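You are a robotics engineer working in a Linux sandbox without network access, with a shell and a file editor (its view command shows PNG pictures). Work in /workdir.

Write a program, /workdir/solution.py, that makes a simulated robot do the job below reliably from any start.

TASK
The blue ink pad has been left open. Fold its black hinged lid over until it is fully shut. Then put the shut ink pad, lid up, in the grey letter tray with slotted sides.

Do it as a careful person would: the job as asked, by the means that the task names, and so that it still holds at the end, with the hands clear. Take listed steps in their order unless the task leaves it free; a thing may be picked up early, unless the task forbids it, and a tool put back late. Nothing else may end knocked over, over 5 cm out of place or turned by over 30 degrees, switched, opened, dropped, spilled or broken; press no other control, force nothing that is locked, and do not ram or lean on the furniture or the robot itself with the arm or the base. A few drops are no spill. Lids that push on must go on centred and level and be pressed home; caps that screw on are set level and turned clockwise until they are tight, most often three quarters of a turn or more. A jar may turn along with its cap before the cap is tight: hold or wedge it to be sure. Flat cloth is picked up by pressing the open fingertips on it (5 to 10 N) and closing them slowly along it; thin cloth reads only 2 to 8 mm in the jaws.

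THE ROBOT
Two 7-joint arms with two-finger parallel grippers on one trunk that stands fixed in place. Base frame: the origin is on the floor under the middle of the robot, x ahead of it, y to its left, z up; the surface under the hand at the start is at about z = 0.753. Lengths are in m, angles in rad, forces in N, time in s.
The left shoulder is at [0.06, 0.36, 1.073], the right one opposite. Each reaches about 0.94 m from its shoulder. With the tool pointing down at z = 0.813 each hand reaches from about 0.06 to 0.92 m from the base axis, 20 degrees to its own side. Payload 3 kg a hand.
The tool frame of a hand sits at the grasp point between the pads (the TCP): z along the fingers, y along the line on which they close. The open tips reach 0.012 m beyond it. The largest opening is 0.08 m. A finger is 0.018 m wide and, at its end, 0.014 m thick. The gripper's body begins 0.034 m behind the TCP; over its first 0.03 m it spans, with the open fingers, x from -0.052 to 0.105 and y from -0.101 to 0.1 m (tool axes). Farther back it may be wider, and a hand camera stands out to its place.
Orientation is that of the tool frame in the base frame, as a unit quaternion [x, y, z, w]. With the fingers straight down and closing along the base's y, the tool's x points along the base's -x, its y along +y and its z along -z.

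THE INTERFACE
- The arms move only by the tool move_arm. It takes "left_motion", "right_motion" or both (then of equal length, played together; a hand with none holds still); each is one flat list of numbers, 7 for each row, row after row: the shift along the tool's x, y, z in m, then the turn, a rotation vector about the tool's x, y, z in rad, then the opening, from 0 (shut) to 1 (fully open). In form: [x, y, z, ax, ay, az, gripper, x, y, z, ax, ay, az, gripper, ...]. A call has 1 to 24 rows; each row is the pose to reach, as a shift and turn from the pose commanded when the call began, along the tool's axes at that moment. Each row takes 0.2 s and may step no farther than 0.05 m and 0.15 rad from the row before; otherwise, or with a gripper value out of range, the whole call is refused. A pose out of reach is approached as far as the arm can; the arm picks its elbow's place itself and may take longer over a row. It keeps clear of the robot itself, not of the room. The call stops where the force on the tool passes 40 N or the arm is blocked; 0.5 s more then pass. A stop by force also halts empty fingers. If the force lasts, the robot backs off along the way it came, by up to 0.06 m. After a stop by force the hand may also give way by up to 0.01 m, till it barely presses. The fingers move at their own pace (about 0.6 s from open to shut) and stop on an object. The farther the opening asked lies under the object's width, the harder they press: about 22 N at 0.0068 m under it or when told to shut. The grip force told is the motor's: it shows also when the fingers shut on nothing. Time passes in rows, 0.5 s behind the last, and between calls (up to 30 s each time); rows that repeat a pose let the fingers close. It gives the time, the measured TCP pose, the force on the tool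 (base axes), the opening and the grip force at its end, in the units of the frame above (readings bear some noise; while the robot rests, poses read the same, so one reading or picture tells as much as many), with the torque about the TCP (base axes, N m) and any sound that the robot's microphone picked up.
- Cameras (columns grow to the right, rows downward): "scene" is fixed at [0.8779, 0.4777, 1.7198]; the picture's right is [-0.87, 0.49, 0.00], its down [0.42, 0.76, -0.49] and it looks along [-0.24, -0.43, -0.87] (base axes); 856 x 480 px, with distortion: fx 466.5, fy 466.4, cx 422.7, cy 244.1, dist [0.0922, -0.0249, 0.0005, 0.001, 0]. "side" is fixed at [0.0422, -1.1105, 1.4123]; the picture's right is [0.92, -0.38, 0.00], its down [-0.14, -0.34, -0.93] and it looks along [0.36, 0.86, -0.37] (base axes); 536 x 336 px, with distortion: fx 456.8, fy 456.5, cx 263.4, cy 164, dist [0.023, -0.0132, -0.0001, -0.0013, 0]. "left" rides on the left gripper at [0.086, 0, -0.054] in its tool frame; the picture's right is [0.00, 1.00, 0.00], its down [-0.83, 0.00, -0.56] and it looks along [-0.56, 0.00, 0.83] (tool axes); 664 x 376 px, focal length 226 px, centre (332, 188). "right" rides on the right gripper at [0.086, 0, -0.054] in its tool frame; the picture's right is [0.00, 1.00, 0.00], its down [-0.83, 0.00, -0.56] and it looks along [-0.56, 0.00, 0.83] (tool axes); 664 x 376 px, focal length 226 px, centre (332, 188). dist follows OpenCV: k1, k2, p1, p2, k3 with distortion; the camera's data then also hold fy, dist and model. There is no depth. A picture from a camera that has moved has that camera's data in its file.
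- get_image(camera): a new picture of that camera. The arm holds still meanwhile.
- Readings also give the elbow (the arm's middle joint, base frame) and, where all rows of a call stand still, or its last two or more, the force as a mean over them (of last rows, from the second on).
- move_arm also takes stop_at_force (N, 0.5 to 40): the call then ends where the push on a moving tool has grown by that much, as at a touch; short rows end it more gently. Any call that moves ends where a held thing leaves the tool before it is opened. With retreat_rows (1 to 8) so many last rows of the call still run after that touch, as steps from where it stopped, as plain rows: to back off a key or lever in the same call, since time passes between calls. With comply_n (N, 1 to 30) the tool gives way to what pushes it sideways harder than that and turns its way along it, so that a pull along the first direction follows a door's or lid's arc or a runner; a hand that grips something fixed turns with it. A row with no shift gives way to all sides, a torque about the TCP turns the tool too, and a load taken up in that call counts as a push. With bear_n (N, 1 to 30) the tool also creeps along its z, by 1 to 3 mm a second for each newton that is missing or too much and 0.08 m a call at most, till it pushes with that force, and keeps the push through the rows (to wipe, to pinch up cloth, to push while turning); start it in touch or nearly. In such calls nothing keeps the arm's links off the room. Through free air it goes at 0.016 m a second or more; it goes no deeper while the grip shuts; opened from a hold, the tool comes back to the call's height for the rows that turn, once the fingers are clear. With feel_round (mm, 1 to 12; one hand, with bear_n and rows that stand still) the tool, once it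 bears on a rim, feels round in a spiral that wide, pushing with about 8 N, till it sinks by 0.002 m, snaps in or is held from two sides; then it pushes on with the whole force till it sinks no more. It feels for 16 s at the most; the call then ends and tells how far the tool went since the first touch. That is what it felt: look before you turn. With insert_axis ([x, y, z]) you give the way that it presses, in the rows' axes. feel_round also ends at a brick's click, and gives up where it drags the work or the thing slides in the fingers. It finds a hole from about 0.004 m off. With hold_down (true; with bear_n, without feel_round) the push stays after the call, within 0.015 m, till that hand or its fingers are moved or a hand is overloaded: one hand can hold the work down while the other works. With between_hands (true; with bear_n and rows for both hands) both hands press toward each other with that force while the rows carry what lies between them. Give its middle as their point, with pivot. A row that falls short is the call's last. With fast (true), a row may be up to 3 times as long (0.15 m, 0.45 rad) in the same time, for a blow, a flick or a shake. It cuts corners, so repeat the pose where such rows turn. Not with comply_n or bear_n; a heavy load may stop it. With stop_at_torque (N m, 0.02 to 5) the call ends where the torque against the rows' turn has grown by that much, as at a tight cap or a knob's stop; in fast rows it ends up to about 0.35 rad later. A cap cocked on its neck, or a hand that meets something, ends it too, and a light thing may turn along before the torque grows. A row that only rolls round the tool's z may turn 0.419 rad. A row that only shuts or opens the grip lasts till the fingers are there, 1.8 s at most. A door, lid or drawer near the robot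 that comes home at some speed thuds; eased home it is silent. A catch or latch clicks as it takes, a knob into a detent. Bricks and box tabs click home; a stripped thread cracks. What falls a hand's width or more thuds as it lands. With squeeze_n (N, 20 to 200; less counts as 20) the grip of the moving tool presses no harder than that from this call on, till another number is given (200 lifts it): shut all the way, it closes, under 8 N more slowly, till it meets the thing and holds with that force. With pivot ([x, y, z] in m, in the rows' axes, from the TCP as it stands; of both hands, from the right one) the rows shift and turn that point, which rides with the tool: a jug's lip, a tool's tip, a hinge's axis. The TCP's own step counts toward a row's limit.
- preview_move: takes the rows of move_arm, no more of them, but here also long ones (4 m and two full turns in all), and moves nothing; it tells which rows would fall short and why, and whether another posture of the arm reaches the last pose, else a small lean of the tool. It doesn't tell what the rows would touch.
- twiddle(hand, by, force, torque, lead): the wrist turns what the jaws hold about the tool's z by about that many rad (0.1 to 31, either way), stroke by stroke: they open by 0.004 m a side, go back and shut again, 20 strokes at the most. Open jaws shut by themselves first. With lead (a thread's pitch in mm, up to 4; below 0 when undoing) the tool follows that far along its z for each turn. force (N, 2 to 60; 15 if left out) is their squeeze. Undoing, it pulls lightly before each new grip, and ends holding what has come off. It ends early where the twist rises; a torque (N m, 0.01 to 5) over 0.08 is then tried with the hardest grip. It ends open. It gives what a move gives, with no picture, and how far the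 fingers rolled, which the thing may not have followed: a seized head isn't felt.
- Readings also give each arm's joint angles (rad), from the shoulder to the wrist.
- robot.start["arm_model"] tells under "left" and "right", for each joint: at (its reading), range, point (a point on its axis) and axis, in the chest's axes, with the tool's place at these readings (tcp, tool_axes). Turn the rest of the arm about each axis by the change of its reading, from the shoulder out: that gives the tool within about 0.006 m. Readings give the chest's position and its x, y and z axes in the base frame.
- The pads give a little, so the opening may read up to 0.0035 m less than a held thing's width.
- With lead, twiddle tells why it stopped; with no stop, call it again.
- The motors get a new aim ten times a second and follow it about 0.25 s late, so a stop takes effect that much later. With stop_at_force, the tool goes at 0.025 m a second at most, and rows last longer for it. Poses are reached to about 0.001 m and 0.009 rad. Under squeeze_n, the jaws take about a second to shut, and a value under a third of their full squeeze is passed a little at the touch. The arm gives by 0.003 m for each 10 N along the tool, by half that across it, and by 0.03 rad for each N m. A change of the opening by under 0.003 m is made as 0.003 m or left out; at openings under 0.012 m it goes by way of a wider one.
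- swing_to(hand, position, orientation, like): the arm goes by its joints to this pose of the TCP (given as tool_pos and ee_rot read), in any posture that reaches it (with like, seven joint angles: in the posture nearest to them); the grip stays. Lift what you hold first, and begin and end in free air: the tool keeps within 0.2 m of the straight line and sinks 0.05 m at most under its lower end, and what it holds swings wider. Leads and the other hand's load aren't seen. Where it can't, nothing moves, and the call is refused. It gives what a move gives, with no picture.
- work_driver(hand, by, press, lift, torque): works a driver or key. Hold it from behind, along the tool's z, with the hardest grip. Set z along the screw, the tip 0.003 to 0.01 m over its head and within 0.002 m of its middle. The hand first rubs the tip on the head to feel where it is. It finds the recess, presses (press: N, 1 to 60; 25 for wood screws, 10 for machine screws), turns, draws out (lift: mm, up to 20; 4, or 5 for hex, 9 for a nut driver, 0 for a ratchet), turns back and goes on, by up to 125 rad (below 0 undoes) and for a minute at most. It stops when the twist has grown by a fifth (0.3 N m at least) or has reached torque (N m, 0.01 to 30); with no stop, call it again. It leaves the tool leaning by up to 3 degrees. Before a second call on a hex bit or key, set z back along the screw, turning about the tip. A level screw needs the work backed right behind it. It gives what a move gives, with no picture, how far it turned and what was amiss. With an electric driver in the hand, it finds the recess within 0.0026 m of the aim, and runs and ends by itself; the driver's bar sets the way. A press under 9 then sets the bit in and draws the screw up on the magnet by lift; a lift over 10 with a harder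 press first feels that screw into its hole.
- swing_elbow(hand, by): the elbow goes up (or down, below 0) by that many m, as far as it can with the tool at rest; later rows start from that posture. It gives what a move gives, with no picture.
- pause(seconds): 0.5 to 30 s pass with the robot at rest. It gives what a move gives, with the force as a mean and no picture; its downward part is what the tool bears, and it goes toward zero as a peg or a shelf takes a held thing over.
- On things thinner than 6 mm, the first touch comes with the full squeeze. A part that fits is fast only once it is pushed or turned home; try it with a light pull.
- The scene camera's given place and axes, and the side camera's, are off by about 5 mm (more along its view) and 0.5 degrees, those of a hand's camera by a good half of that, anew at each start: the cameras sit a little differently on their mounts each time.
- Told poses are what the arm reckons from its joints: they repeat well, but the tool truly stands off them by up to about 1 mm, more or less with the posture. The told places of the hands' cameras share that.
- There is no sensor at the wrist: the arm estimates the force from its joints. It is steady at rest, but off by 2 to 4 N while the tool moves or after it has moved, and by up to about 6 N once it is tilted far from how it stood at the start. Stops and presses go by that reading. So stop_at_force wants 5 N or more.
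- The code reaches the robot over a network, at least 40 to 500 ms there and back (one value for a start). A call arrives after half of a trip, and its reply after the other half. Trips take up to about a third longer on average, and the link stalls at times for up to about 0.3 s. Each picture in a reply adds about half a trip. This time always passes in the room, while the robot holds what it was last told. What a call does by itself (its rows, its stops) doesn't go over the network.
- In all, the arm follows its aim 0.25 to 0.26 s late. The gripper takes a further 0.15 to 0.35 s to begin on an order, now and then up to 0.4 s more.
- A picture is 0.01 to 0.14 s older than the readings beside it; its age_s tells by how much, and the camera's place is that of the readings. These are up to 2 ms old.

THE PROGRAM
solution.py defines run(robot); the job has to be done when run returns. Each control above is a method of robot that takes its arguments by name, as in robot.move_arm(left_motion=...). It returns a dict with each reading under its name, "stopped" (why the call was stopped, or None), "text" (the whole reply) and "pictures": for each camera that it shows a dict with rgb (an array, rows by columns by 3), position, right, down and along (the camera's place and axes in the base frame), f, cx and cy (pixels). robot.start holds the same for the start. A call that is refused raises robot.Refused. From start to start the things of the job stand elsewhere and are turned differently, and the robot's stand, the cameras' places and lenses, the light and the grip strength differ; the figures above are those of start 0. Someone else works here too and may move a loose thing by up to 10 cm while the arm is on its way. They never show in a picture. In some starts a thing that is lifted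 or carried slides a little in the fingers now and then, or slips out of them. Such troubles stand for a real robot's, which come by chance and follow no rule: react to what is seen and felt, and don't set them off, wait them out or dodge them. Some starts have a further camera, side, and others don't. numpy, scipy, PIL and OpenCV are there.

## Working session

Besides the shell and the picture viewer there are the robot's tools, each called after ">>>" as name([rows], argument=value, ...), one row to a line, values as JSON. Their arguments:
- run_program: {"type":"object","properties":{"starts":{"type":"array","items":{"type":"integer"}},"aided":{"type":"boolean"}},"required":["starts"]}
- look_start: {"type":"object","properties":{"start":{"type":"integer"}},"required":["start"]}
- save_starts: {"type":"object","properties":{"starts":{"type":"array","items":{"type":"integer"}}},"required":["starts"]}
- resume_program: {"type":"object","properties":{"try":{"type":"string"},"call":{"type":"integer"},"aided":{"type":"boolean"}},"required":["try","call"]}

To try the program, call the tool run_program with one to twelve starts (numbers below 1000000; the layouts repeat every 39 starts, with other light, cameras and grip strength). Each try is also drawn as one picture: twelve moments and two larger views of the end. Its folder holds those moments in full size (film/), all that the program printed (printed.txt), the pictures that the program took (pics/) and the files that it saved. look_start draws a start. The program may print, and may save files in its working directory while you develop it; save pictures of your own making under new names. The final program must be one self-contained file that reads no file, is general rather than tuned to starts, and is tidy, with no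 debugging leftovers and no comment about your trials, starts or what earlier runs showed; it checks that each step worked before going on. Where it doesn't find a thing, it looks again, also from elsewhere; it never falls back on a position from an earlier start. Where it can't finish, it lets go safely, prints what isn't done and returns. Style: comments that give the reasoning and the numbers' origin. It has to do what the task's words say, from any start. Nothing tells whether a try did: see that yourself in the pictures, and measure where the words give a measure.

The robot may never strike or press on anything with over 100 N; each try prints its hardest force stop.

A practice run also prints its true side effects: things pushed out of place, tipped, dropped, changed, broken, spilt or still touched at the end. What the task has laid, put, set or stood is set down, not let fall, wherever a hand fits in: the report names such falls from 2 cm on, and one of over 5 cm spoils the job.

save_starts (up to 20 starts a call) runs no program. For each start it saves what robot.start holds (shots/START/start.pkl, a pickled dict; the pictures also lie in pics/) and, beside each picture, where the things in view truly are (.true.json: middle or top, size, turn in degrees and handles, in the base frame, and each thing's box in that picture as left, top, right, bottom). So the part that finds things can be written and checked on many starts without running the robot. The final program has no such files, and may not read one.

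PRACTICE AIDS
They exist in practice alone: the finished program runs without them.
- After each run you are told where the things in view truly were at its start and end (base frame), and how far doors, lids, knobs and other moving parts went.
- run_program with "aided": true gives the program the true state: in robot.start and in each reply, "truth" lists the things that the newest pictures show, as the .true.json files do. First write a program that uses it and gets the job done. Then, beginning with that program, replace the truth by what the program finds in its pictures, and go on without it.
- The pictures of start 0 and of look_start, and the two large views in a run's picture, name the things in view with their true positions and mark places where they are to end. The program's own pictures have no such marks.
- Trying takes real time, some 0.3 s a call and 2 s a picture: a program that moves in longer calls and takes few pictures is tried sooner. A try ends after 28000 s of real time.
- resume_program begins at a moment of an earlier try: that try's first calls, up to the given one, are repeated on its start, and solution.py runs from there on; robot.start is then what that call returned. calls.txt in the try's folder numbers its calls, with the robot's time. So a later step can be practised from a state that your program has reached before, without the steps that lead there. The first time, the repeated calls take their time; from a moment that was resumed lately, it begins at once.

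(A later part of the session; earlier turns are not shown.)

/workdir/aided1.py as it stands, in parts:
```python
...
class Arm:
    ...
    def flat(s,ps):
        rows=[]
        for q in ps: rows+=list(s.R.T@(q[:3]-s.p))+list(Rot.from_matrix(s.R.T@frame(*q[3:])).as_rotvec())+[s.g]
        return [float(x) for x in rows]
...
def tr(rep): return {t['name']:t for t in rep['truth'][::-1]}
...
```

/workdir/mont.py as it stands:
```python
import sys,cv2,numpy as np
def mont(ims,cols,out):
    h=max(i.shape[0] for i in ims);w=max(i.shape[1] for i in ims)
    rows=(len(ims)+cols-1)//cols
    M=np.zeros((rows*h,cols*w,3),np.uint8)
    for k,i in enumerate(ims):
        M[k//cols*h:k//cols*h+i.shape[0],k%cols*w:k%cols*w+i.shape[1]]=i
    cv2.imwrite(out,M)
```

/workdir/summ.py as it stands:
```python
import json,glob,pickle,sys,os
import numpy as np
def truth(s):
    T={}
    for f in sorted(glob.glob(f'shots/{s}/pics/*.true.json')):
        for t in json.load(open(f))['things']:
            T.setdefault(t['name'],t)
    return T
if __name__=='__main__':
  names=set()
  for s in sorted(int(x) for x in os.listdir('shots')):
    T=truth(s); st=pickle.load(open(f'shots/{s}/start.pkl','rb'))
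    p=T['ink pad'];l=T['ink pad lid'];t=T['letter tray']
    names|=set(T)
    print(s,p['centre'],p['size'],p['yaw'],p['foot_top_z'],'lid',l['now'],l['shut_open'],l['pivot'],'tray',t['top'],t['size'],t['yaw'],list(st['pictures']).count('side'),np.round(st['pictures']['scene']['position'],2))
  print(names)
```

>>> resume_program(try="runs/006_start23", call=20, aided=true)

```text
start 23: the program ran to its end; ended at 339 s after 155 calls; force stops 0; side effects: ink pad was dropped, not set down; ink pad was let fall 11 cm into its place; picture: runs/008_start23/film.png
truly, at the start (base frame, m): ink pad lid middle [0.466, -0.088, 0.78], turned to 125.2 degrees (shut 0.0, open 178.0); ink pad middle [0.407, -0.112, 0.751], turned -68.0 degrees; letter tray top [0.849, 0.139, 0.748], turned -2.0 degrees; rubber stamp middle [0.541, 0.069, 0.783], turned -101.0 degrees; loose order slip middle [0.669, 0.17, 0.744], its own corners [[0.632, 0.223, 0.744], [0.631, 0.118, 0.744], [0.705, 0.118, 0.744], [0.706, 0.223, 0.744]], 100% lying open; pen middle [0.532, -0.291, 0.749], turned -106.0 degrees; pencil middle [0.572, -0.302, 0.747], turned -97.0 degrees; paper scrap middle [0.495, -0.391, 0.747], turned 179.0 degrees; eraser middle [0.636, -0.359, 0.749], turned -161.0 degrees; loose job slip middle [0.553, -0.062, 0.744], its own corners [[0.519, -0.007, 0.744], [0.513, -0.112, 0.744], [0.587, -0.116, 0.744], [0.593, -0.012, 0.744]], 100% lying open; slip pad middle [0.659, -0.034, 0.748], turned -86.0 degrees; white tub middle [0.617, -0.519, 0.794], turned -177.0 degrees; paper scrap middle [0.715, -0.396, 0.745], turned -141.0 degrees; letter tray middle [0.849, 0.139, 0.776], turned -2.0 degrees
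truly, at the end (base frame, m): ink pad lid middle [0.532, -0.134, 0.76], turned to -0.0 degrees (shut 0.0, open 178.0); ink pad middle [0.532, -0.134, 0.751], turned -63.0 degrees; letter tray top [0.849, 0.139, 0.748], turned -2.0 degrees; loose job slip middle [0.553, -0.062, 0.744], its own corners [[0.519, -0.007, 0.744], [0.513, -0.112, 0.744], [0.587, -0.116, 0.744], [0.593, -0.012, 0.744]], 100% lying open; pen middle [0.532, -0.291, 0.749], turned -106.0 degrees; slip pad middle [0.659, -0.034, 0.748], turned -86.0 degrees; pencil middle [0.572, -0.302, 0.747], turned -97.0 degrees; rubber stamp middle [0.541, 0.069, 0.783], turned -101.0 degrees; eraser middle [0.636, -0.359, 0.749], turned -161.0 degrees; paper scrap middle [0.495, -0.391, 0.747], turned 179.0 degrees; punch lever middle [0.851, -0.18, 0.799], turned to -0.0 degrees (shut 0.0, open 17.0); punch pins middle [0.861, -0.18, 0.777], slid to -0.0 (shut 0.0, open 0.009); paper scrap middle [0.715, -0.396, 0.745], turned -141.0 degrees; hole punch middle [0.852, -0.18, 0.764], turned -89.0 degrees; marker pen middle [0.796, -0.338, 0.753], turned -166.0 degrees; loose order slip middle [0.669, 0.17, 0.744], its own corners [[0.632, 0.223, 0.744], [0.631, 0.118, 0.744], [0.705, 0.118, 0.744], [0.706, 0.223, 0.744]], 100% lying open
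truly, parts that move: ink pad lid turns from 0 (shut) to 178 (open) degrees: 125.2 at the start, -0 to 125.2 on the way, -0 at the end; punch lever turns from 0 (shut) to 17 (open) degrees: -0 at the start, -0 to -0 on the way, -0 at the end; punch pins slides from 0 (shut) to 9 (open) mm: -0 at the start, -0 to -0 on the way, -0 at the end
```

```bash
cd /workdir; tail -n 20 runs/00[78]*/out.txt
```

```text
==> runs/007_start11/out.txt <==
46.2 tilt 33 sq 200 step 0.015 F 43.9 : 120/0 LOST stopped in row 8 (
57.3 tilt 33 sq 200 step 0.004 F 44.5 : -0/1 24/0 LOST stopped in row 4 (
70.0 tilt 33 sq 20 step 0.004 F 16.9 : -1/1 -1/1 -1/0 -0/0 60/0 LOST stopped in row 3 (
80.4 tilt 0 sq 200 step 0.015 F 44.0 : 91/0 LOST stopped in row 7 (
113.4 tilt 0 sq 200 step 0.004 F 44.3 : -0/0 -1/0 -1/0 -0/0 -0/0 -1/0 -1/0 -0/0 -1/1 -0/0 | -1/0 | -0/0 | -0/0 | -1/0
121.9 tilt 0 sq 20 step 0.015 F 16.9 : 77/0 LOST stopped in row 6 (
142.8 tilt 15 sq 200 step 0.015 F 44.0 : 0/0 | 0/0 | 0/0 | 0/1 | 0/1
164.5 tilt 33 sq 200 step 0.015 F 44.1 : -1/0 | -1/0 | -1/0 | -1/0 | -1/0
172.9 tilt 33 sq 20 step 0.015 F 17.3 : 84/0 LOST stopped in row 7 (
195.1 tilt 33 sq 200 step 0.015 F 44.2 : -0/0 | -0/0 | -1/0 | -0/0 | 0/0
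205.4 tilt 0 sq 200 step 0.015 F 43.8 : 65/0 LOST stopped in row 5 (
214.9 tilt 33 sq 200 step 0.015 F 43.7 : 54/0 LOST stopped in row 5 (

==> runs/008_start23/out.txt <==
72.4 tilt 33 sq 200 step 0.015 F 38.5 : 1/1 | 1/0 | 1/1 | 0/1 | 0/0
110.9 tilt 33 sq 200 step 0.004 F 37.8 : 1/1 0/1 1/1 1/0 1/0 0/1 0/1 1/0 1/0 0/0 | 0/0 | 0/1 | 0/0 | 0/1
148.8 tilt 33 sq 20 step 0.004 F 20.1 : 0/0 0/0 1/0 1/0 1/0 4/0 4/0 5/1 5/0 5/0 | 4/0 | 4/0 | 5/0 | 5/0
175.1 tilt 0 sq 200 step 0.015 F 38.3 : 0/1 | 1/0 | 1/0 | 1/0 | 0/0
206.4 tilt 0 sq 200 step 0.004 F 38.4 : 1/1 1/1 1/0 1/1 1/1 1/1 1/0 1/1 1/1 1/1 | 121/0 | 120/0 | 119/0 | 121/0
217.9 tilt 0 sq 20 step 0.015 F 19.8 : 119/0 LOST stopped in row 8 (
243.7 tilt 15 sq 200 step 0.015 F 37.9 : 5/0 | 5/0 | 5/1 | 5/1 | 5/1
264.4 tilt 33 sq 200 step 0.015 F 38.4 : 1/1 | 120/0 | 119/0 | 121/0 | 119/0
275.4 tilt 33 sq 20 step 0.015 F 18.9 : 50/0 LOST stopped in row 4 (
297.4 tilt 33 sq 200 step 0.015 F 37.7 : 13/0 | 11/0 | 12/1 | 12/1 | 12/0
323.7 tilt 0 sq 200 step 0.015 F 38.4 : 1/1 | 0/0 | 1/1 | 1/0 | 3/0
338.8 tilt 33 sq 200 step 0.015 F 29.3 : 120/0 | 120/0 | 120/0 | 120/0 | 120/0
```

```bash
cd /workdir
cat > fcal.py <<'E'
import pickle,numpy as np,cv2
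from scipy.ndimage import map_coordinates as mc
from scipy.spatial.transform import Rotation as Rot
from mont import mont
A=np.array([[218,250.6],[201,281.6]]);B=np.array([[204.4,283],[217.4,306.4]])
res={'left':[],'right':[]};stack=[]
for s in range(28):
    st=pickle.load(open(f'shots/{s}/start.pkl','rb'))
    for h in res:
        p=st['pictures'][h]; L=np.log(cv2.GaussianBlur(p['rgb'].astype(np.float32).mean(2),(0,0),0.8)+4); o=[]
        for im in (L,L[:,::-1]):
            g=np.arange(-25,25.1,0.25); dx,dy=np.meshgrid(g,g); sc=0
            for S in (A,B):
                t=S[1]-S[0]; n=np.array([t[1],-t[0]])/np.linalg.norm(t)
                for k in np.linspace(.05,.95,12):
                    q=S[0]+k*t
                    f=lambda e:mc(im,[q[1]+dy+e*n[1],q[0]+dx+e*n[0]],order=1)
                    sc=sc+np.tanh(f(-1.2)-f(1.2))+np.tanh(f(-4)-f(4))
            i=np.argmax(sc); o+=[dx.flat[i],dy.flat[i],sc.flat[i]/48]
            stack.append(cv2.warpAffine(np.ascontiguousarray(im),np.array([[5,0,-5*(160+dx.flat[i])],[0,5,-5*(230+dy.flat[i])]]),(500,450),flags=cv2.INTER_CUBIC))
        res[h].append(o)
        if s<2: R=Rot.from_quat(st[h+'_ee_rot']).as_matrix(); print(h,(R.T@(p['position']-st[h+'_tool_pos'])).round(4),(R.T@p['along']).round(4),(R.T@p['right']).round(4))
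for h in res: r=np.array(res[h]); print(h,r.mean(0).round(2),r.std(0).round(2),r.min(0).round(2),r.max(0).round(2),np.std(r[:,1]-r[:,4]))
m=np.mean(stack,0); m=(m-m.min())/(m.max()-m.min())*255
cv2.imwrite('v/m0.png',m.astype(np.uint8))
E
python3 fcal.py
```

```text
left [ 0.0855  0.0007 -0.0547] [-5.616e-01  3.000e-04  8.273e-01] [1.9e-03 1.0e+00 9.0e-04]
right [ 0.0861  0.0001 -0.0546] [-0.5623  0.      0.8269] [1.2e-03 1.0e+00 8.0e-04]
left [ 0.0854  0.0007 -0.0548] [-5.635e-01  6.000e-04  8.261e-01] [ 9.e-04  1.e+00 -0.e+00]
right [ 0.0861 -0.0004 -0.0548] [-5.627e-01 -5.000e-04  8.266e-01] [6.e-04 1.e+00 1.e-03]
left [-2.26  3.32  0.81 -2.63  3.63  0.67] [5.68 7.28 0.08 7.9  7.53 0.08] [-13.5   -5.25   0.58 -20.25  -5.5    0.55] [10.75 24.25  0.88 12.5  25.    0.84] 0.8308370349060209
right [-3.37  4.14  0.75 -2.29  4.71  0.7 ] [8.7  5.82 0.13 7.3  5.66 0.06] [-23.    -5.5    0.43 -23.25  -4.75   0.52] [14.   22.5   0.86 14.5  23.25  0.82] 0.8804042293985513
```

View /workdir/v/m0.png

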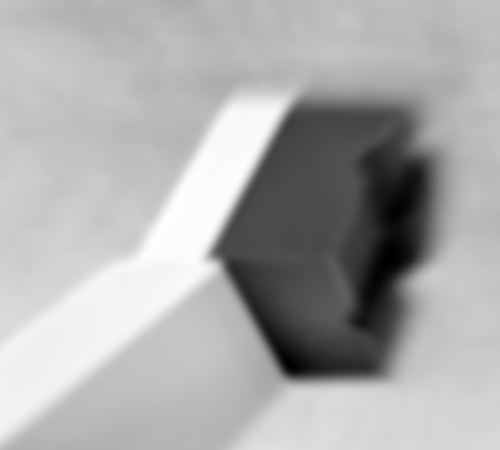

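```bash
cd /workdir; cat > m1.py <<'E'
import pickle,numpy as np,cv2,json
from summ import truth
from mont import mont
def proj(p,P):
    q=(np.asarray(P)-p['position'])@np.array([p['right'],p['down'],p['along']]).T
    x,y=q[...,0]/q[...,2],q[...,1]/q[...,2]
    if 'dist' in p:
        k1,k2,p1,p2,k3=p['dist'];r=x*x+y*y;g=1+k1*r+k2*r*r+k3*r**3
        x,y=x*g+2*p1*x*y+p2*(r+2*x*x),y*g+p1*(r+2*y*y)+2*p2*x*y
    return np.stack([p['f']*x+p['cx']-.5,p.get('fy',p['f'])*y+p['cy']-.5],-1).astype(np.float32)
def samp(p,P):
    uv=proj(p,P); return cv2.remap(p['rgb'].astype(np.float32),uv[...,0],uv[...,1],cv2.INTER_CUBIC,borderValue=(np.nan,)*3)
def hd(a): return np.array([np.cos(a),np.sin(a),0.])
if __name__=='__main__':
  rows=[];tr=[];models=set()
  for s in range(28):
    st=pickle.load(open(f'shots/{s}/start.pkl','rb'));T=truth(s);P=T['ink pad'];y=np.radians(P['yaw']);c=np.array(P['centre'])+[0,0,.007]
    a,b=np.meshgrid(np.linspace(-1,1,9),np.linspace(-1,1,9))
    for n,p in st['pictures'].items():
        models.add((n,p.get('model'),p['rgb'].shape))
        Y=T['letter tray'];ty=np.radians(Y['yaw'])
        m=np.median(samp(p,np.array(Y['top'])+.05*a[...,None]*hd(ty)+.1*b[...,None]*hd(ty+np.pi/2)).reshape(-1,3),0)+2
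        if np.isfinite(m).all() and n!='side': tr.append([m.mean()/np.median(p['rgb']),np.log(m[2]/m[1]),np.log(m[1]/m[0])])
        e=p['position']-c
        if e@hd(y+np.pi/2)>e[2]*.9 or n=='side': continue
        m=np.median(samp(p,c+.03*a[...,None]*hd(y)+.015*b[...,None]*hd(y+np.pi/2)).reshape(-1,3),0)+2
        if np.isfinite(m).all(): rows.append([m[2],np.log(m[2]/m[1]),np.log(m[1]/m[0])])
  np.set_printoptions(suppress=True,precision=2,linewidth=150)
  print(models);print(np.percentile(rows,[0,5,10,25,50,75,95,100],axis=0).T);print(np.percentile(tr,[0,5,10,25,50,75,95,100],axis=0).T)
  L=pickle.load(open('runs/006_start23/log.pkl','rb'));e=[e for e in L if e['tag']=='end'][0];p=e['pic'];c=np.array([0.849,0.139,0.744]);ty=np.radians(-2)
  ims=[p['rgb'][...,::-1]]
  L=pickle.load(open('runs/006_start3/log.pkl','rb'));ims.append([e for e in L if e['tag']=='carried'][0]['pic']['rgb'][...,::-1])
  for s,cam in [(3,'left'),(2,'left'),(23,'left'),(12,'left')]:
    st=pickle.load(open(f'shots/{s}/start.pkl','rb'));Y=truth(s)['letter tray'];c=np.array(Y['top'])-[0,0,.004];ty=np.radians(Y['yaw']+(180 if s!=23 else 0))
    a,b=np.meshgrid(np.arange(-.2,.2,.000625),np.arange(.085,-.015,-.000625))
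    ims.append(np.vstack([np.nan_to_num(samp(st['pictures'][cam],c+x*hd(ty)+a[...,None]*hd(ty+np.pi/2)+b[...,None]*[0,0,1])).clip(0,255).astype(np.uint8)[...,::-1] for x in (.125,-.1275)]))
  mont([(255*(i/255.)**.7).astype(np.uint8) for i in ims],2,'v/m0.png')
E
python3 m1.py
```

```text
{('left', None, (376, 664, 3)), ('right', None, (376, 664, 3)), ('scene', 'radial', (480, 856, 3)), ('side', 'radial', (336, 536, 3))}
[[ 19.38  25.88  33.76  82.54 110.87 132.78 171.72 199.17]
 [  0.54   0.63   0.68   0.72   0.79   0.86   1.02   1.05]
 [  0.09   0.13   0.15   0.19   0.26   0.3    0.35   0.56]]
[[ 0.84  1.04  1.1   1.28  1.51  1.72  1.95  2.09]
 [ 0.08  0.11  0.11  0.13  0.15  0.16  0.19  0.2 ]
 [-0.05 -0.01  0.    0.02  0.04  0.07  0.1   0.13]]
```

View /workdir/v/m0.png

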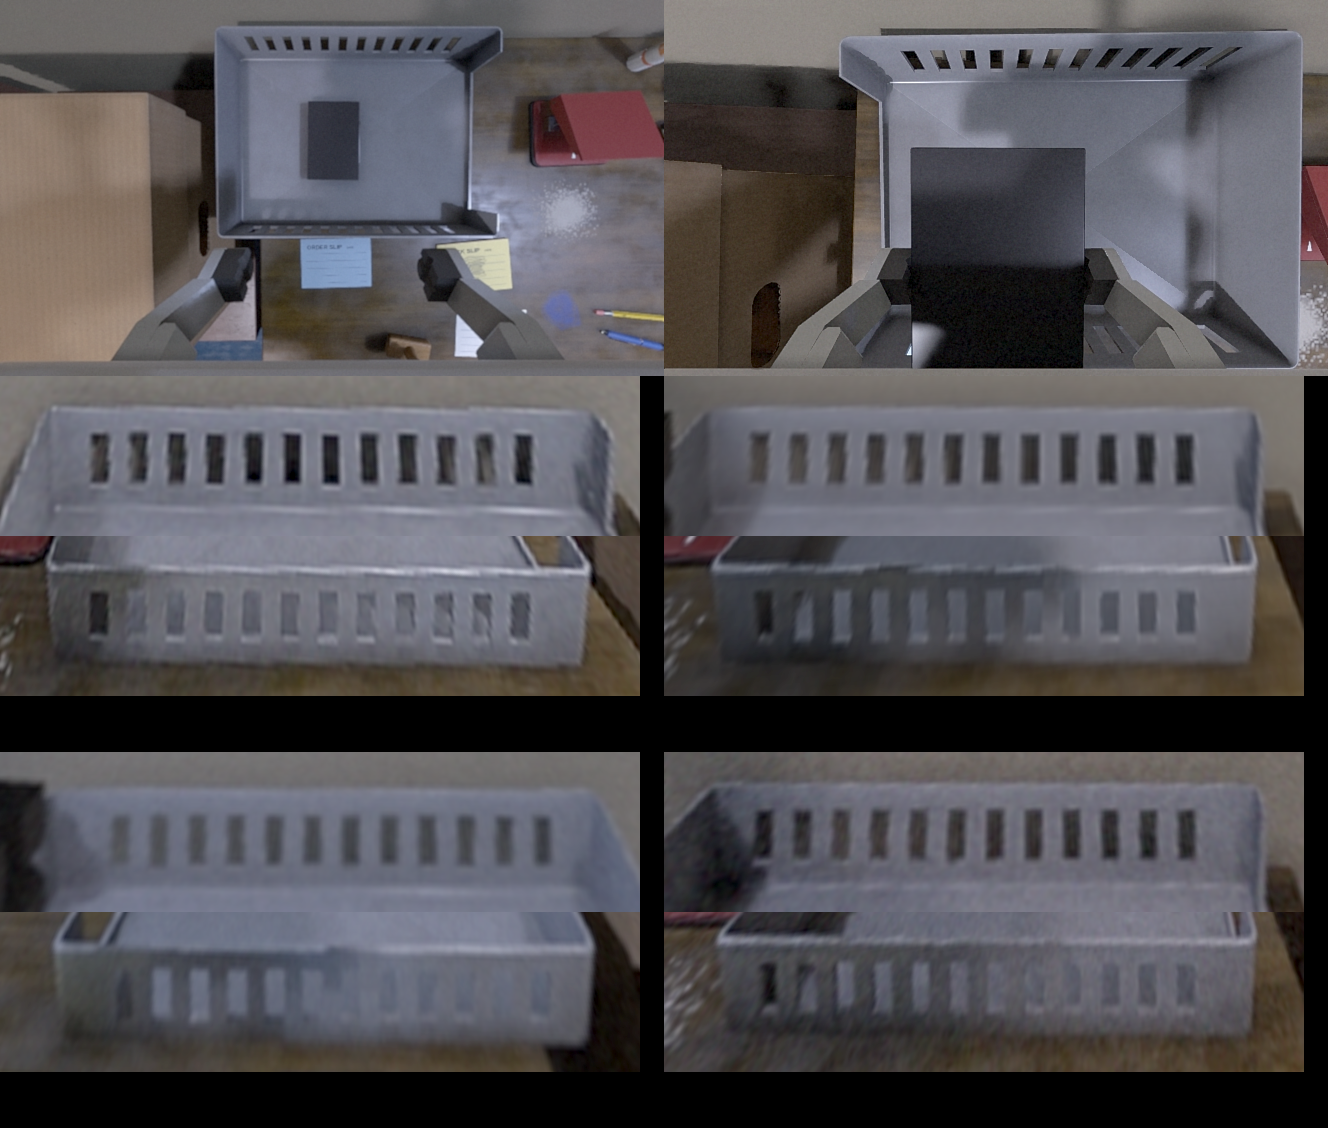

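```bash
cd /workdir; mkdir -p src; cat > src/a_head.py <<'E'
"""Fold the ink pad's lid shut, then put the pad, lid up, in the letter tray.

The pad and the tray are found by fitting their outlines to the pictures. The
fingertips sweep the lid round its hinge and press it home. The shut pad is then
taken by its long sides and set down on the tray's floor by touch. Each round of
the main loop starts from a fresh look, so a pad that was moved, or that slipped
out of the fingers, is simply taken up again from where it now lies.

Units are m, rad and N, in the base frame unless said otherwise.
"""
from collections import namedtuple
from itertools import product

import cv2
import numpy as np
from scipy import ndimage
from scipy.spatial.transform import Rotation

UP = np.array([0.0, 0.0, 1.0])
DEG = np.pi / 180

# The desk's top as specified; it is good to 0.01 m and only seeds the search.
DESK_GUESS = 0.75

# The ink pad's measured shape. Its x runs along the hinge, its y towards the
# hinge, and its origin is the middle of its underside.
PAD_SIZE = np.array([0.110, 0.072])
FELT_SIZE = np.array([0.100, 0.062])
FELT_TOP = 0.014
HINGE = np.array([0.0, 0.037, 0.0096])
LID_LENGTH = 0.073                      # from the hinge to the free edge
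SHUT_TOP = 0.0172
LID_DEPTH = SHUT_TOP - HINGE[2]

# The tray's measured shape. Its x runs across it, from one slotted wall to the other.
TRAY_SIZE = np.array([0.252, 0.342])    # over the rim
TRAY_WALL = 0.004
TRAY_FLOOR = 0.004
TRAY_RIM = 0.065
SLOTS = (np.arange(12) - 5.5) * 0.024   # their middles along the wall
SLOT_WIDTH, SLOT_LOW, SLOT_HIGH = 0.011, 0.018, 0.050

# A thing's pose is an array of these seven numbers; LID is the lid's opening angle.
X, Y, Z, YAW, PITCH, ROLL, LID = range(7)


def pose_of(x=0.0, y=0.0, z=0.0, yaw=0.0, pitch=0.0, roll=0.0, lid=0.0):
    return np.array([x, y, z, yaw, pitch, roll, lid])


def axes_of(pose):
    return Rotation.from_euler("ZYX", pose[YAW:LID]).as_matrix()


def heading(angle):
    return np.array([np.cos(angle), np.sin(angle), 0.0])


def bearing(vector):
    return np.arctan2(vector[1], vector[0])


def wrap(angle, period=2 * np.pi):
    return (angle + period / 2) % period - period / 2


def apart(a, b):
    """The distance between two places as seen from above."""
    return np.hypot(a[0] - b[0], a[1] - b[1])


E
cat > src/b_view.py <<'E'
# ---------------------------------------------------------------------------
# Pictures and outline fitting
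# ---------------------------------------------------------------------------

class Box(namedtuple("Box", "middle axes half")):
    def entry(self, eye, points):
        """Where the sight line to each point enters the box (1 at the point), or inf."""
        origin = (eye - self.middle) @ self.axes
        way = (points - eye) @ self.axes + 1e-12
        a, b = (-np.asarray(self.half) - origin) / way, (self.half - origin) / way
        near, far = np.minimum(a, b).max(-1), np.maximum(a, b).min(-1)
        return np.where((near < far) & (far > 0), near, np.inf)

    def outline(self, eye):
        """The edges in pieces of about 2 cm, and which lie on the outline seen from eye."""
        half, local_eye = np.asarray(self.half), (eye - self.middle) @ self.axes
        ends, shown = [], []
        for k, s, t in product(range(3), (-1, 1), (-1, 1)):
            i, j = (k + 1) % 3, (k + 2) % 3
            count = round(half[k] / 0.01 - 0.4)
            line = np.zeros((count + 1, 3))
            line[:, k] = np.linspace(-half[k], half[k], count + 1)
            line[:, i], line[:, j] = s * half[i], t * half[j]
            ends += zip(line[:-1], line[1:])
            shown += [(s * local_eye[i] > half[i]) != (t * local_eye[j] > half[j])] * count
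        return self.middle + np.array(ends) @ self.axes.T, np.array(shown)


class View:
    """A picture with its camera.

    Pixels are kept as log brightness, log(blue/green) and log(green/red): a shadow,
    however deep, changes the last two little, and a step in any of them does not
    depend on the exposure.
    """

    def __init__(self, picture):
        self.eye = np.array(picture["position"], float)
        self.axes = np.array([picture["right"], picture["down"], picture["along"]], float)
        self.focal = np.array([picture["f"], picture.get("fy", picture["f"])])
        self.centre = np.array([picture["cx"], picture["cy"]]) - 0.5
        self.dist = picture.get("dist")
        # The offset of 3 grey levels keeps the grain in black areas from dominating.
        rgb = cv2.GaussianBlur(np.asarray(picture["rgb"], np.float32), (0, 0), 0.6) + 3
        light = rgb.mean(2)
        self.pixels = np.log(np.dstack([light / np.median(light), rgb[..., 2] / rgb[..., 1],
                                        rgb[..., 1] / rgb[..., 0]]))
        self.clear = np.ones(light.shape, np.float32)

    def project(self, points):
        """Column and row of each point; far outside the picture if it is behind the camera."""
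        q = (points - self.eye) @ self.axes.T
        depth = np.maximum(q[..., 2], 1e-3)
        x, y = q[..., 0] / depth, q[..., 1] / depth
        if self.dist is not None:
            k1, k2, p1, p2, k3 = self.dist
            r = np.minimum(x * x + y * y, 2.0)      # the polynomial folds back beyond this
            gain = 1 + r * (k1 + r * (k2 + r * k3))
            x, y = (x * gain + 2 * p1 * x * y + p2 * (r + 2 * x * x),
                    y * gain + 2 * p2 * x * y + p1 * (r + 2 * y * y))
        return np.clip(np.stack([x, y], -1) * self.focal + self.centre, -9999, 9999)

    def read(self, at):
        """The colours at a 2-D array of picture places, and whether each is in sight."""
        at = at.astype(np.float32)
        colours = cv2.remap(self.pixels, at, None, cv2.INTER_LINEAR,
                            borderMode=cv2.BORDER_REPLICATE)
        return colours, cv2.remap(self.clear, at, None, cv2.INTER_LINEAR) > 0.99

    def hide(self, boxes):
        """Mark what these boxes cover as out of sight (hand cameras: no distortion)."""
        rows, columns = np.indices(self.clear.shape)
        flat = (np.dstack([columns, rows]) - self.centre) / self.focal
        points = self.eye + np.dstack([flat, np.ones(rows.shape)]) @ self.axes
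        for box in boxes:
            self.clear[np.isfinite(box.entry(self.eye, points))] = 0


# Kinds of edge: how much it counts that the inner side is darker, lighter, bluer,
# cooler or warmer than the outer. Colour steps are small, so they weigh more.
BLACK_EDGE = (1.0, 0.4, 0.0, 2.0, 0.3)
FELT_EDGE = (0.0, 0.0, 2.0, 0.0, 0.0)
GREY_EDGE = (0.6, 1.0, 0.0, 2.0, 0.0)
SLOT_EDGE = (1.0, 0.0, 0.0, 0.0, 2.0)
SEAM_EDGE = (1.0, 0.0, 0.0, 0.0, 0.0)

# Pieces of a thing's edges: their two ends, a point on their inner side, their
# kind, and whether the camera can see them.
Edges = namedtuple("Edges", "ends inner kind shown")


def edges_of(ends, inner, kind, shown=True):
    count = len(ends)
    return Edges(np.asarray(ends), np.broadcast_to(inner, (count, 3)),
                 np.broadcast_to(kind, (count, 5)), np.broadcast_to(shown, count))


def joined(parts):
    return Edges(*map(np.concatenate, zip(*parts)))


def contrast(step, kind):
    """The strength of a colour step (inner minus outer) for this kind of edge."""
    light, blue, cool = step[..., 0], step[..., 1], step[..., 1] + step[..., 2]
    terms = (-light, light, blue, cool, -cool)
    return np.sqrt(sum((w * np.maximum(t, 0)) ** 2 for w, t in zip(kind, terms)))


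def saturate(strength):
    """Into 0..1, so that many faint pieces of edge count for more than one glaring one."""
    return strength / (strength + 0.25)


def ramp(value, zero, one):
    return np.clip((value - zero) / (one - zero), 0, 1)


def like_felt(c):
    """Ink blue has log(B/G) over 0.5; sky blue and teal differ by their log(G/R)."""
    return ramp(c[..., 1], 0.25, 0.45) * ramp(c[..., 1] - c[..., 2], 0.1, 0.3)


def like_lid(c):
    """Black plastic is neutral to cool, and no brighter than its gloss makes it."""
    cool = c[..., 1] + c[..., 2]
    return ramp(cool, -0.25, -0.03) * ramp(cool, 0.8, 0.5) * ramp(c[..., 0], 1.0, 0.2)


def like_tray(c):
    """The tray's grey has log(B/G) of 0.08 to 0.2 and log(G/R) near 0.04."""
    return (ramp(abs(c[..., 1] - 0.14), 0.17, 0.07) * ramp(abs(c[..., 2] - 0.04), 0.2, 0.09)
            * ramp(abs(c[..., 0] - 0.1), 1.4, 0.7))


SEARCH = np.arange(-40, 40.1, 0.5)      # px across an edge in which it is looked for


def edge_profiles(view, model, pose, spread):
    """For each piece of edge in sight: how edge-like the picture is at each offset
    across it, and how far each spread in the pose moves it that way, in px."""
    edges = model(pose, view.eye)
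    ends = view.project(edges.ends)
    middle, run = ends.mean(1), ends[:, 1] - ends[:, 0]
    length = np.linalg.norm(run, axis=1)
    use = edges.shown & view.read(ends)[1].all(1) & (length > 2)
    if not use.any():
        return np.zeros((0, len(SEARCH))), np.zeros((0, np.count_nonzero(spread)))
    middle, run = middle[use], run[use]
    normal = run[:, ::-1] * (1, -1) / length[use, None]
    normal *= np.sign(((view.project(edges.inner[use]) - middle) * normal).sum(1))[:, None]

    across = middle[:, None] + SEARCH[:, None] * normal[:, None]
    reads = [view.read(across + t * run[:, None]) for t in np.linspace(-0.45, 0.45, 13)]
    colours = np.mean([r[0] for r in reads], 0)
    step = ndimage.correlate1d(colours, np.array([-1, -2, -2, -1, 0, 1, 2, 2, 1]) / 6, 1)
    strength = contrast(step, edges.kind[use].T[..., None])
    # Soft shadow borders and gloss make broad humps; keep only what is under 7 px wide.
    strength -= ndimage.grey_opening(strength, (1, 15))
    strength *= np.all([r[1] for r in reads], 0)

    moves = [((view.project(model(pose + 0.1 * change, view.eye).ends[use]).mean(1) - middle)
              * normal).sum(1) / 0.1 for change in np.diag(spread)[spread > 0]]
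    return saturate(strength), np.transpose(moves)


def fit(views, model, pose, spread):
    """The pose, within about the spread of the given one, at which the model's edges
    best meet those in the pictures, and how well they do (0 to 1)."""
    pose, score, free = np.array(pose, float), 0.0, spread > 0
    draws = np.random.default_rng(0).normal(size=(1500, free.sum()))
    draws[0] = 0
    for widths in ((0.7, 0.35, 0.15, 0.05), (0.2, 0.07, 0.02)):
        profiles, moves = map(np.concatenate,
                              zip(*(edge_profiles(v, model, pose, spread) for v in views)))
        if len(profiles) < 4:
            return pose, 0.0
        best = np.zeros(free.sum())
        for width in widths:
            # Peaks are widened to the spacing of the trial poses, so none is missed.
            slack = 1 + 2 * int(0.3 * width * np.median(np.linalg.norm(moves, axis=1)))
            table = ndimage.maximum_filter1d(profiles, slack, 1)
            trials = best + width * draws
            at = np.clip((trials @ moves.T - SEARCH[0]) / 0.5, 0, len(SEARCH) - 1.001)
            pieces, low = np.arange(len(table)), at.astype(int)
            scores = (table[pieces, low] * (1 - at % 1) + table[pieces, low + 1] * (at % 1)).mean(1)
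            pick = np.argmax(scores - 0.003 * (trials ** 2).sum(1))
            best, score = trials[pick], scores[pick]
        pose[free] += best * spread[free]
    return pose, score


def find_rectangles(views, middle, reach, cell, size, kind, likeness, count):
    """The best places within reach of middle for a level rectangle at middle's height,
    as (score, x, y, yaw): edges along its four sides and the right colour within."""
    line = np.arange(-reach - size.max() / 2, reach + size.max() / 2, cell)
    along, across = np.meshgrid(line, line, indexing="ij")
    cells = np.round(size / cell).astype(int)
    # Cameras disagree by up to 0.015 m on where a thing is.
    slack = np.ones((1 + 2 * round(0.012 / cell) * (len(views) > 1),) * 2, np.uint8)
    maps = []
    for view in views:
        colours, clear = view.read(view.project(middle + np.dstack([along, across, 0 * along])))
        colours = cv2.GaussianBlur(colours, (0, 0), 0.6)
        maps.append((colours, np.float32(np.dstack([clear, clear * likeness(colours)]))))

    found = []
    for yaw in np.arange(0, 180, 4) * DEG:
        x = along * np.cos(yaw) - across * np.sin(yaw)
        y = along * np.sin(yaw) + across * np.cos(yaw)
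        at = np.float32((np.dstack([y, x]) - line[0]) / cell)
        total = 0
        for pair in maps:
            colours, cover = (cv2.remap(m, at, None, cv2.INTER_LINEAR) for m in pair)
            clear = cv2.erode(cover[..., 0], np.ones((3, 3), np.uint8))[..., None]
            sides = 0
            for axis in (0, 1):
                order = 1 - 2 * axis
                step = clear * (np.roll(colours, -1, axis) - np.roll(colours, 1, axis))
                step = cv2.blur(step, (7, 1)[::order])
                for sign in (1, -1):
                    side = cv2.blur(saturate(contrast(sign * step, kind)),
                                    (int(cells[1 - axis]), 1)[::order])
                    sides += np.sqrt(abs(np.roll(side, sign * round(cells[axis] / 2), axis)))
            inside = cv2.blur(cover[..., 1], (int(cells[1]), int(cells[0])))
            total += cv2.dilate((sides / 4) ** 2 * inside, slack) + 0.01 * sides * inside
        total[np.hypot(along, across) > reach] = 0
        peaks = np.flatnonzero((total == cv2.dilate(total, np.ones((15, 15), np.uint8)))
                               & (total > 0.03))
        found += [(total.flat[i], middle[0] + x.flat[i], middle[1] + y.flat[i], yaw) for i in peaks]

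    best = []
    for one in sorted(found, reverse=True):
        if len(best) < count and all(apart(one[1:], b[1:]) > size.min() / 3 for b in best):
            best.append(one)
    return best


E
cat > src/c_things.py <<'E'
# ---------------------------------------------------------------------------
# The things in the pictures
# ---------------------------------------------------------------------------

# The seam between a fully open finger's light shank and its black rubber tip, in
# the tool frame: down the side that faces the camera, then across the top.
SEAM = np.array([[[0.009, 0.0485, 0.011], [0.009, 0.0485, -0.006]],
                 [[0.009, 0.0475, -0.006], [-0.009, 0.0475, -0.006]]])


def finger_model(tcp, tool):
    """The seams of both fingers, as they seem to lie if the camera sits off its told
    place by pose[:3] in the tool's axes."""
    def model(pose, _eye):
        ends = np.concatenate([SEAM, SEAM * (1, -1, 1)])
        inner = ends.mean(1) * (1, 0.9, 1)
        return edges_of(tcp + (ends - pose[:3]) @ tool.T, tcp + (inner - pose[:3]) @ tool.T,
                        SEAM_EDGE)
    return model


def pad_boxes(pose):
    """The pad's base, felt and lid."""
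    axes = axes_of(pose)
    swung = axes @ Rotation.from_rotvec([-pose[LID], 0, 0]).as_matrix()
    rim = HINGE[2]
    return (Box(pose[:3] + axes[:, 2] * rim / 2, axes, np.r_[PAD_SIZE, rim] / 2),
            Box(pose[:3] + axes[:, 2] * (rim + FELT_TOP) / 2, axes,
                np.r_[FELT_SIZE, FELT_TOP - rim] / 2),
            Box(pose[:3] + axes @ HINGE + swung @ (0, -HINGE[1], LID_DEPTH / 2), swung,
                np.r_[PAD_SIZE, LID_DEPTH] / 2))


def open_model(pose, eye):
    base, felt, lid = pad_boxes(pose)
    ends, shown = felt.outline(eye)
    parts = [edges_of(ends, felt.middle, FELT_EDGE, shown & (lid.entry(eye, ends).min(1) > 1))]
    # Where black lies against black there is no edge to see.
    for box, other in ((base, lid), (lid, base)):
        ends, shown = box.outline(eye)
        alone = np.isinf(other._replace(half=other.half + 0.003).entry(eye, ends.mean(1)))
        parts.append(edges_of(ends, box.middle, BLACK_EDGE, shown & alone))
    return joined(parts)


def shut_box(pose):
    axes = axes_of(pose)
    return Box(pose[:3] + axes[:, 2] * SHUT_TOP / 2, axes, np.r_[PAD_SIZE, SHUT_TOP] / 2)


def shut_model(pose, eye):
    box = shut_box(pose)
    ends, shown = box.outline(eye)
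    return edges_of(ends, box.middle, BLACK_EDGE, shown)


def tray_model(pose, eye):
    """The rim's outer edge, and the slots of a wall that is seen from within. One end
    has no rim, but which is not known; its pieces just find nothing."""
    axes = axes_of(pose)
    local_eye = (eye - pose[:3]) @ axes
    half_x, half_y = TRAY_SIZE / 2
    parts = []
    for side in (-1, 1):
        for line in (np.linspace((side * half_x, -half_y, TRAY_RIM), (side * half_x, half_y, TRAY_RIM), 13),
                     np.linspace((-half_x, side * half_y, TRAY_RIM), (half_x, side * half_y, TRAY_RIM), 11)):
            parts.append(edges_of(np.stack([line[:-1], line[1:]], 1), TRAY_RIM * UP, GREY_EDGE))
        x = side * (half_x - TRAY_WALL)
        for edge in (-SLOT_WIDTH / 2, SLOT_WIDTH / 2):
            parts.append(edges_of([[(x, y + edge, SLOT_LOW), (x, y + edge, SLOT_HIGH)] for y in SLOTS],
                                  [(x, y, (SLOT_LOW + SLOT_HIGH) / 2) for y in SLOTS],
                                  SLOT_EDGE, side * (x - local_eye[0]) > 0.25 * local_eye[2]))
    local = joined(parts)
    return local._replace(ends=pose[:3] + local.ends @ axes.T, inner=pose[:3] + local.inner @ axes.T)


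E
cat > dev.py <<'E'
import glob,pickle,sys,time
exec(''.join(open(f).read() for f in sorted(glob.glob('/workdir/src/*.py'))))
from mont import mont
np.set_printoptions(suppress=True,precision=2,linewidth=170)
def truepad(T):
    P=T['ink pad']; return pose_of(*P['centre'][:2],P['foot_top_z'][0],P['yaw']*DEG,lid=T['ink pad lid']['now']*DEG)
def draw(pic,view,model,pose,img=None,col=(0,255,0)):
    if img is None: img=np.ascontiguousarray((255*(pic['rgb'][...,::-1]/255.)**.55).astype(np.uint8))
    e=model(pose,view.eye)
    for a,b in view.project(e.ends[e.shown]):
        a,b=a+(b-a)*.25,b+(a-b)*.25
        cv2.line(img,tuple(np.int32(a*16).tolist()),tuple(np.int32(b*16).tolist()),col,1,cv2.LINE_AA,4)
    return img
E
cat > t1.py <<'E'
from dev import *
import dev
ims=[]
for s in (0,3,6,11,16,23):
    L=pickle.load(open(f'runs/006_start{s}/log.pkl','rb')); off={}
    for h in ('left','right'):
        r=[]
        for e in L:
            if e['cam']==h and e['tool'][2]>0.079:
                p,sc=fit([View(e['pic'])],finger_model(*e['tool'][:2]),pose_of(),pose_of(.008,.008,.008)); r.append([*p[:3]*1000,sc])
        off[h]=np.median(r,0)[:3]/1000; print(s,h,len(r),np.median(r,0),np.std(r,0))
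    done=set()
    for e in L:
        if e['cam'] in off and e['tag'] in('open1','open2','shut1','shut2','shut3','held') and e['tag'] not in done:
            done.add(e['tag']); v=View(e['pic']); v.eye+=e['tool'][1]@off[e['cam']]; t=truepad(e['truth']); op=e['tag'][0]=='o'
            m=open_model if op else shut_model
            p,sc=fit([v],m,t,pose_of(.006,.006,.006,.05,lid=.1*op))
            dd=p-t; print('   ',e['tag'],e['cam'][0],dd[:3]*1000,(dd[[YAW,LID]]/DEG).round(1),round(sc,2))
            if s==0 and e['tag'] in('open1','open2','shut2','shut3'): ims.append(draw(e['pic'],View(e['pic']),finger_model(*e['tool'][:2]),np.r_[off[e['cam']],0,0,0,0],draw(e['pic'],v,m,p)))
mont(ims,2,'v/m0.png')
E
time python3 t1.py
```

```text
0 left 6 [-4.    0.05 -0.4   0.8 ] [0.24 0.15 0.15 0.01]
0 right 2 [-1.36  1.05  1.92  0.73] [0.36 0.01 0.02 0.06]
    open1 l [ 1.66  0.16 -6.66] [-0.4 -0.6] 0.55
    open2 r [ 0.56  0.27 -1.43] [-0.4  0.9] 0.6
    shut1 r [ 1.82 -0.5  -1.07] [0. 0.] 0.61
    shut2 l [ 0.72 -0.75  0.71] [0.7 0. ] 0.59
    shut3 l [-0.2  -0.67 -0.32] [0.4 0. ] 0.62
    held l [-0.31 -1.23 -0.18] [0. 0.] 0.7
3 left 7 [-2.15 -1.26 -0.9   0.8 ] [0.3  0.19 0.18 0.03]
3 right 1 [0.84 2.58 1.87 0.77] [0. 0. 0. 0.]
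    open1 l [ 0.33 -0.6  -2.3 ] [-0.1  3.5] 0.61
    open2 l [ 1.19 -0.59 -4.04] [-0.2  0.8] 0.61
    shut1 l [ 0.06 -1.37 -0.03] [0. 0.] 0.55
    shut2 l [ 0.9   0.25 -0.97] [0. 0.] 0.66
    shut3 l [1.14 0.62 0.75] [0.2 0. ] 0.62
    held l [ 0.5   0.05 -0.53] [-0.  0.] 0.67
6 left 8 [-2.47 -0.56  6.15  0.78] [5.85 0.29 0.13 0.13]
6 right 8 [ 1.86 -3.09  0.63  0.7 ] [0.22 0.34 3.68 0.1 ]
    open1 r [ 1.28  0.1  -6.69] [-0.   1.1] 0.63
    open2 r [-1.24  0.7  -3.96] [0.2 0.7] 0.62
    shut1 r [-2.32  1.02 -2.17] [-0.1  0. ] 0.68
    shut2 r [ 0.91  0.76 -1.23] [-0.  0.] 0.6
    shut3 r [ 0.53  0.42 -0.41] [-0.1  0. ] 0.56
    held r [1.3  0.34 0.44] [0.7 0. ] 0.46
11 left 15 [-1.16 -0.5   2.22  0.77] [2.07 1.23 1.2  0.02]
11 right 1 [ 3.41 -1.91 -1.88  0.78] [0. 0. 0. 0.]
    open1 l [-0.44 -0.5  -3.06] [-0.   2.8] 0.6
    open2 l [-0.35 -0.16 -7.06] [-0.  -2.4] 0.59
    shut1 l [-0.85  0.89  0.15] [-0.1  0. ] 0.65
    shut2 l [-0.1  -0.83  0.34] [0. 0.] 0.58
    shut3 l [-0.02 -0.89 -0.26] [-0.1  0. ] 0.69
    held l [-0.67 -0.81  0.05] [0. 0.] 0.54
16 left 1 [-0.49 -3.83 -3.25  0.81] [0. 0. 0. 0.]
16 right 9 [ 1.04 -1.22 -4.66  0.78] [0.3  0.39 0.33 0.02]
    open1 r [ 1.75 -0.92 -2.79] [-0.2  1.2] 0.66
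    open2 r [-1.49  2.81 -3.57] [-0.3  0.8] 0.52
    shut1 r [-0.55  1.86 -0.85] [-1.  0.] 0.56
    shut2 r [ 0.86  0.75 -1.01] [-0.  0.] 0.58
    shut3 r [ 0.65 -0.26  0.63] [-0.1  0. ] 0.62
    held r [ 1.64 -0.54  1.35] [0.1 0. ] 0.4
23 left 7 [ 1.49 -2.19 -3.92  0.77] [0.27 0.1  0.22 0.01]
23 right 1 [ 2.08 -0.45 -2.05  0.8 ] [0. 0. 0. 0.]
    open1 l [-0.49  0.29 -4.47] [-0.9  2.3] 0.59
    open2 l [-0.   -2.79 -0.64] [-0.1  1.1] 0.54
    shut1 l [-1.97 -0.77 -2.  ] [0.1 0. ] 0.59
    shut2 l [-0.48 -1.26 -0.52] [-0.4  0. ] 0.53
    shut3 l [ 0.05 -1.03 -0.41] [-0.5  0. ] 0.59
    held l [ 0.25 -0.59 -0.67] [-0.1  0. ] 0.66
real	0m2.261s
user	0m2.091s
sys	0m0.156s
```

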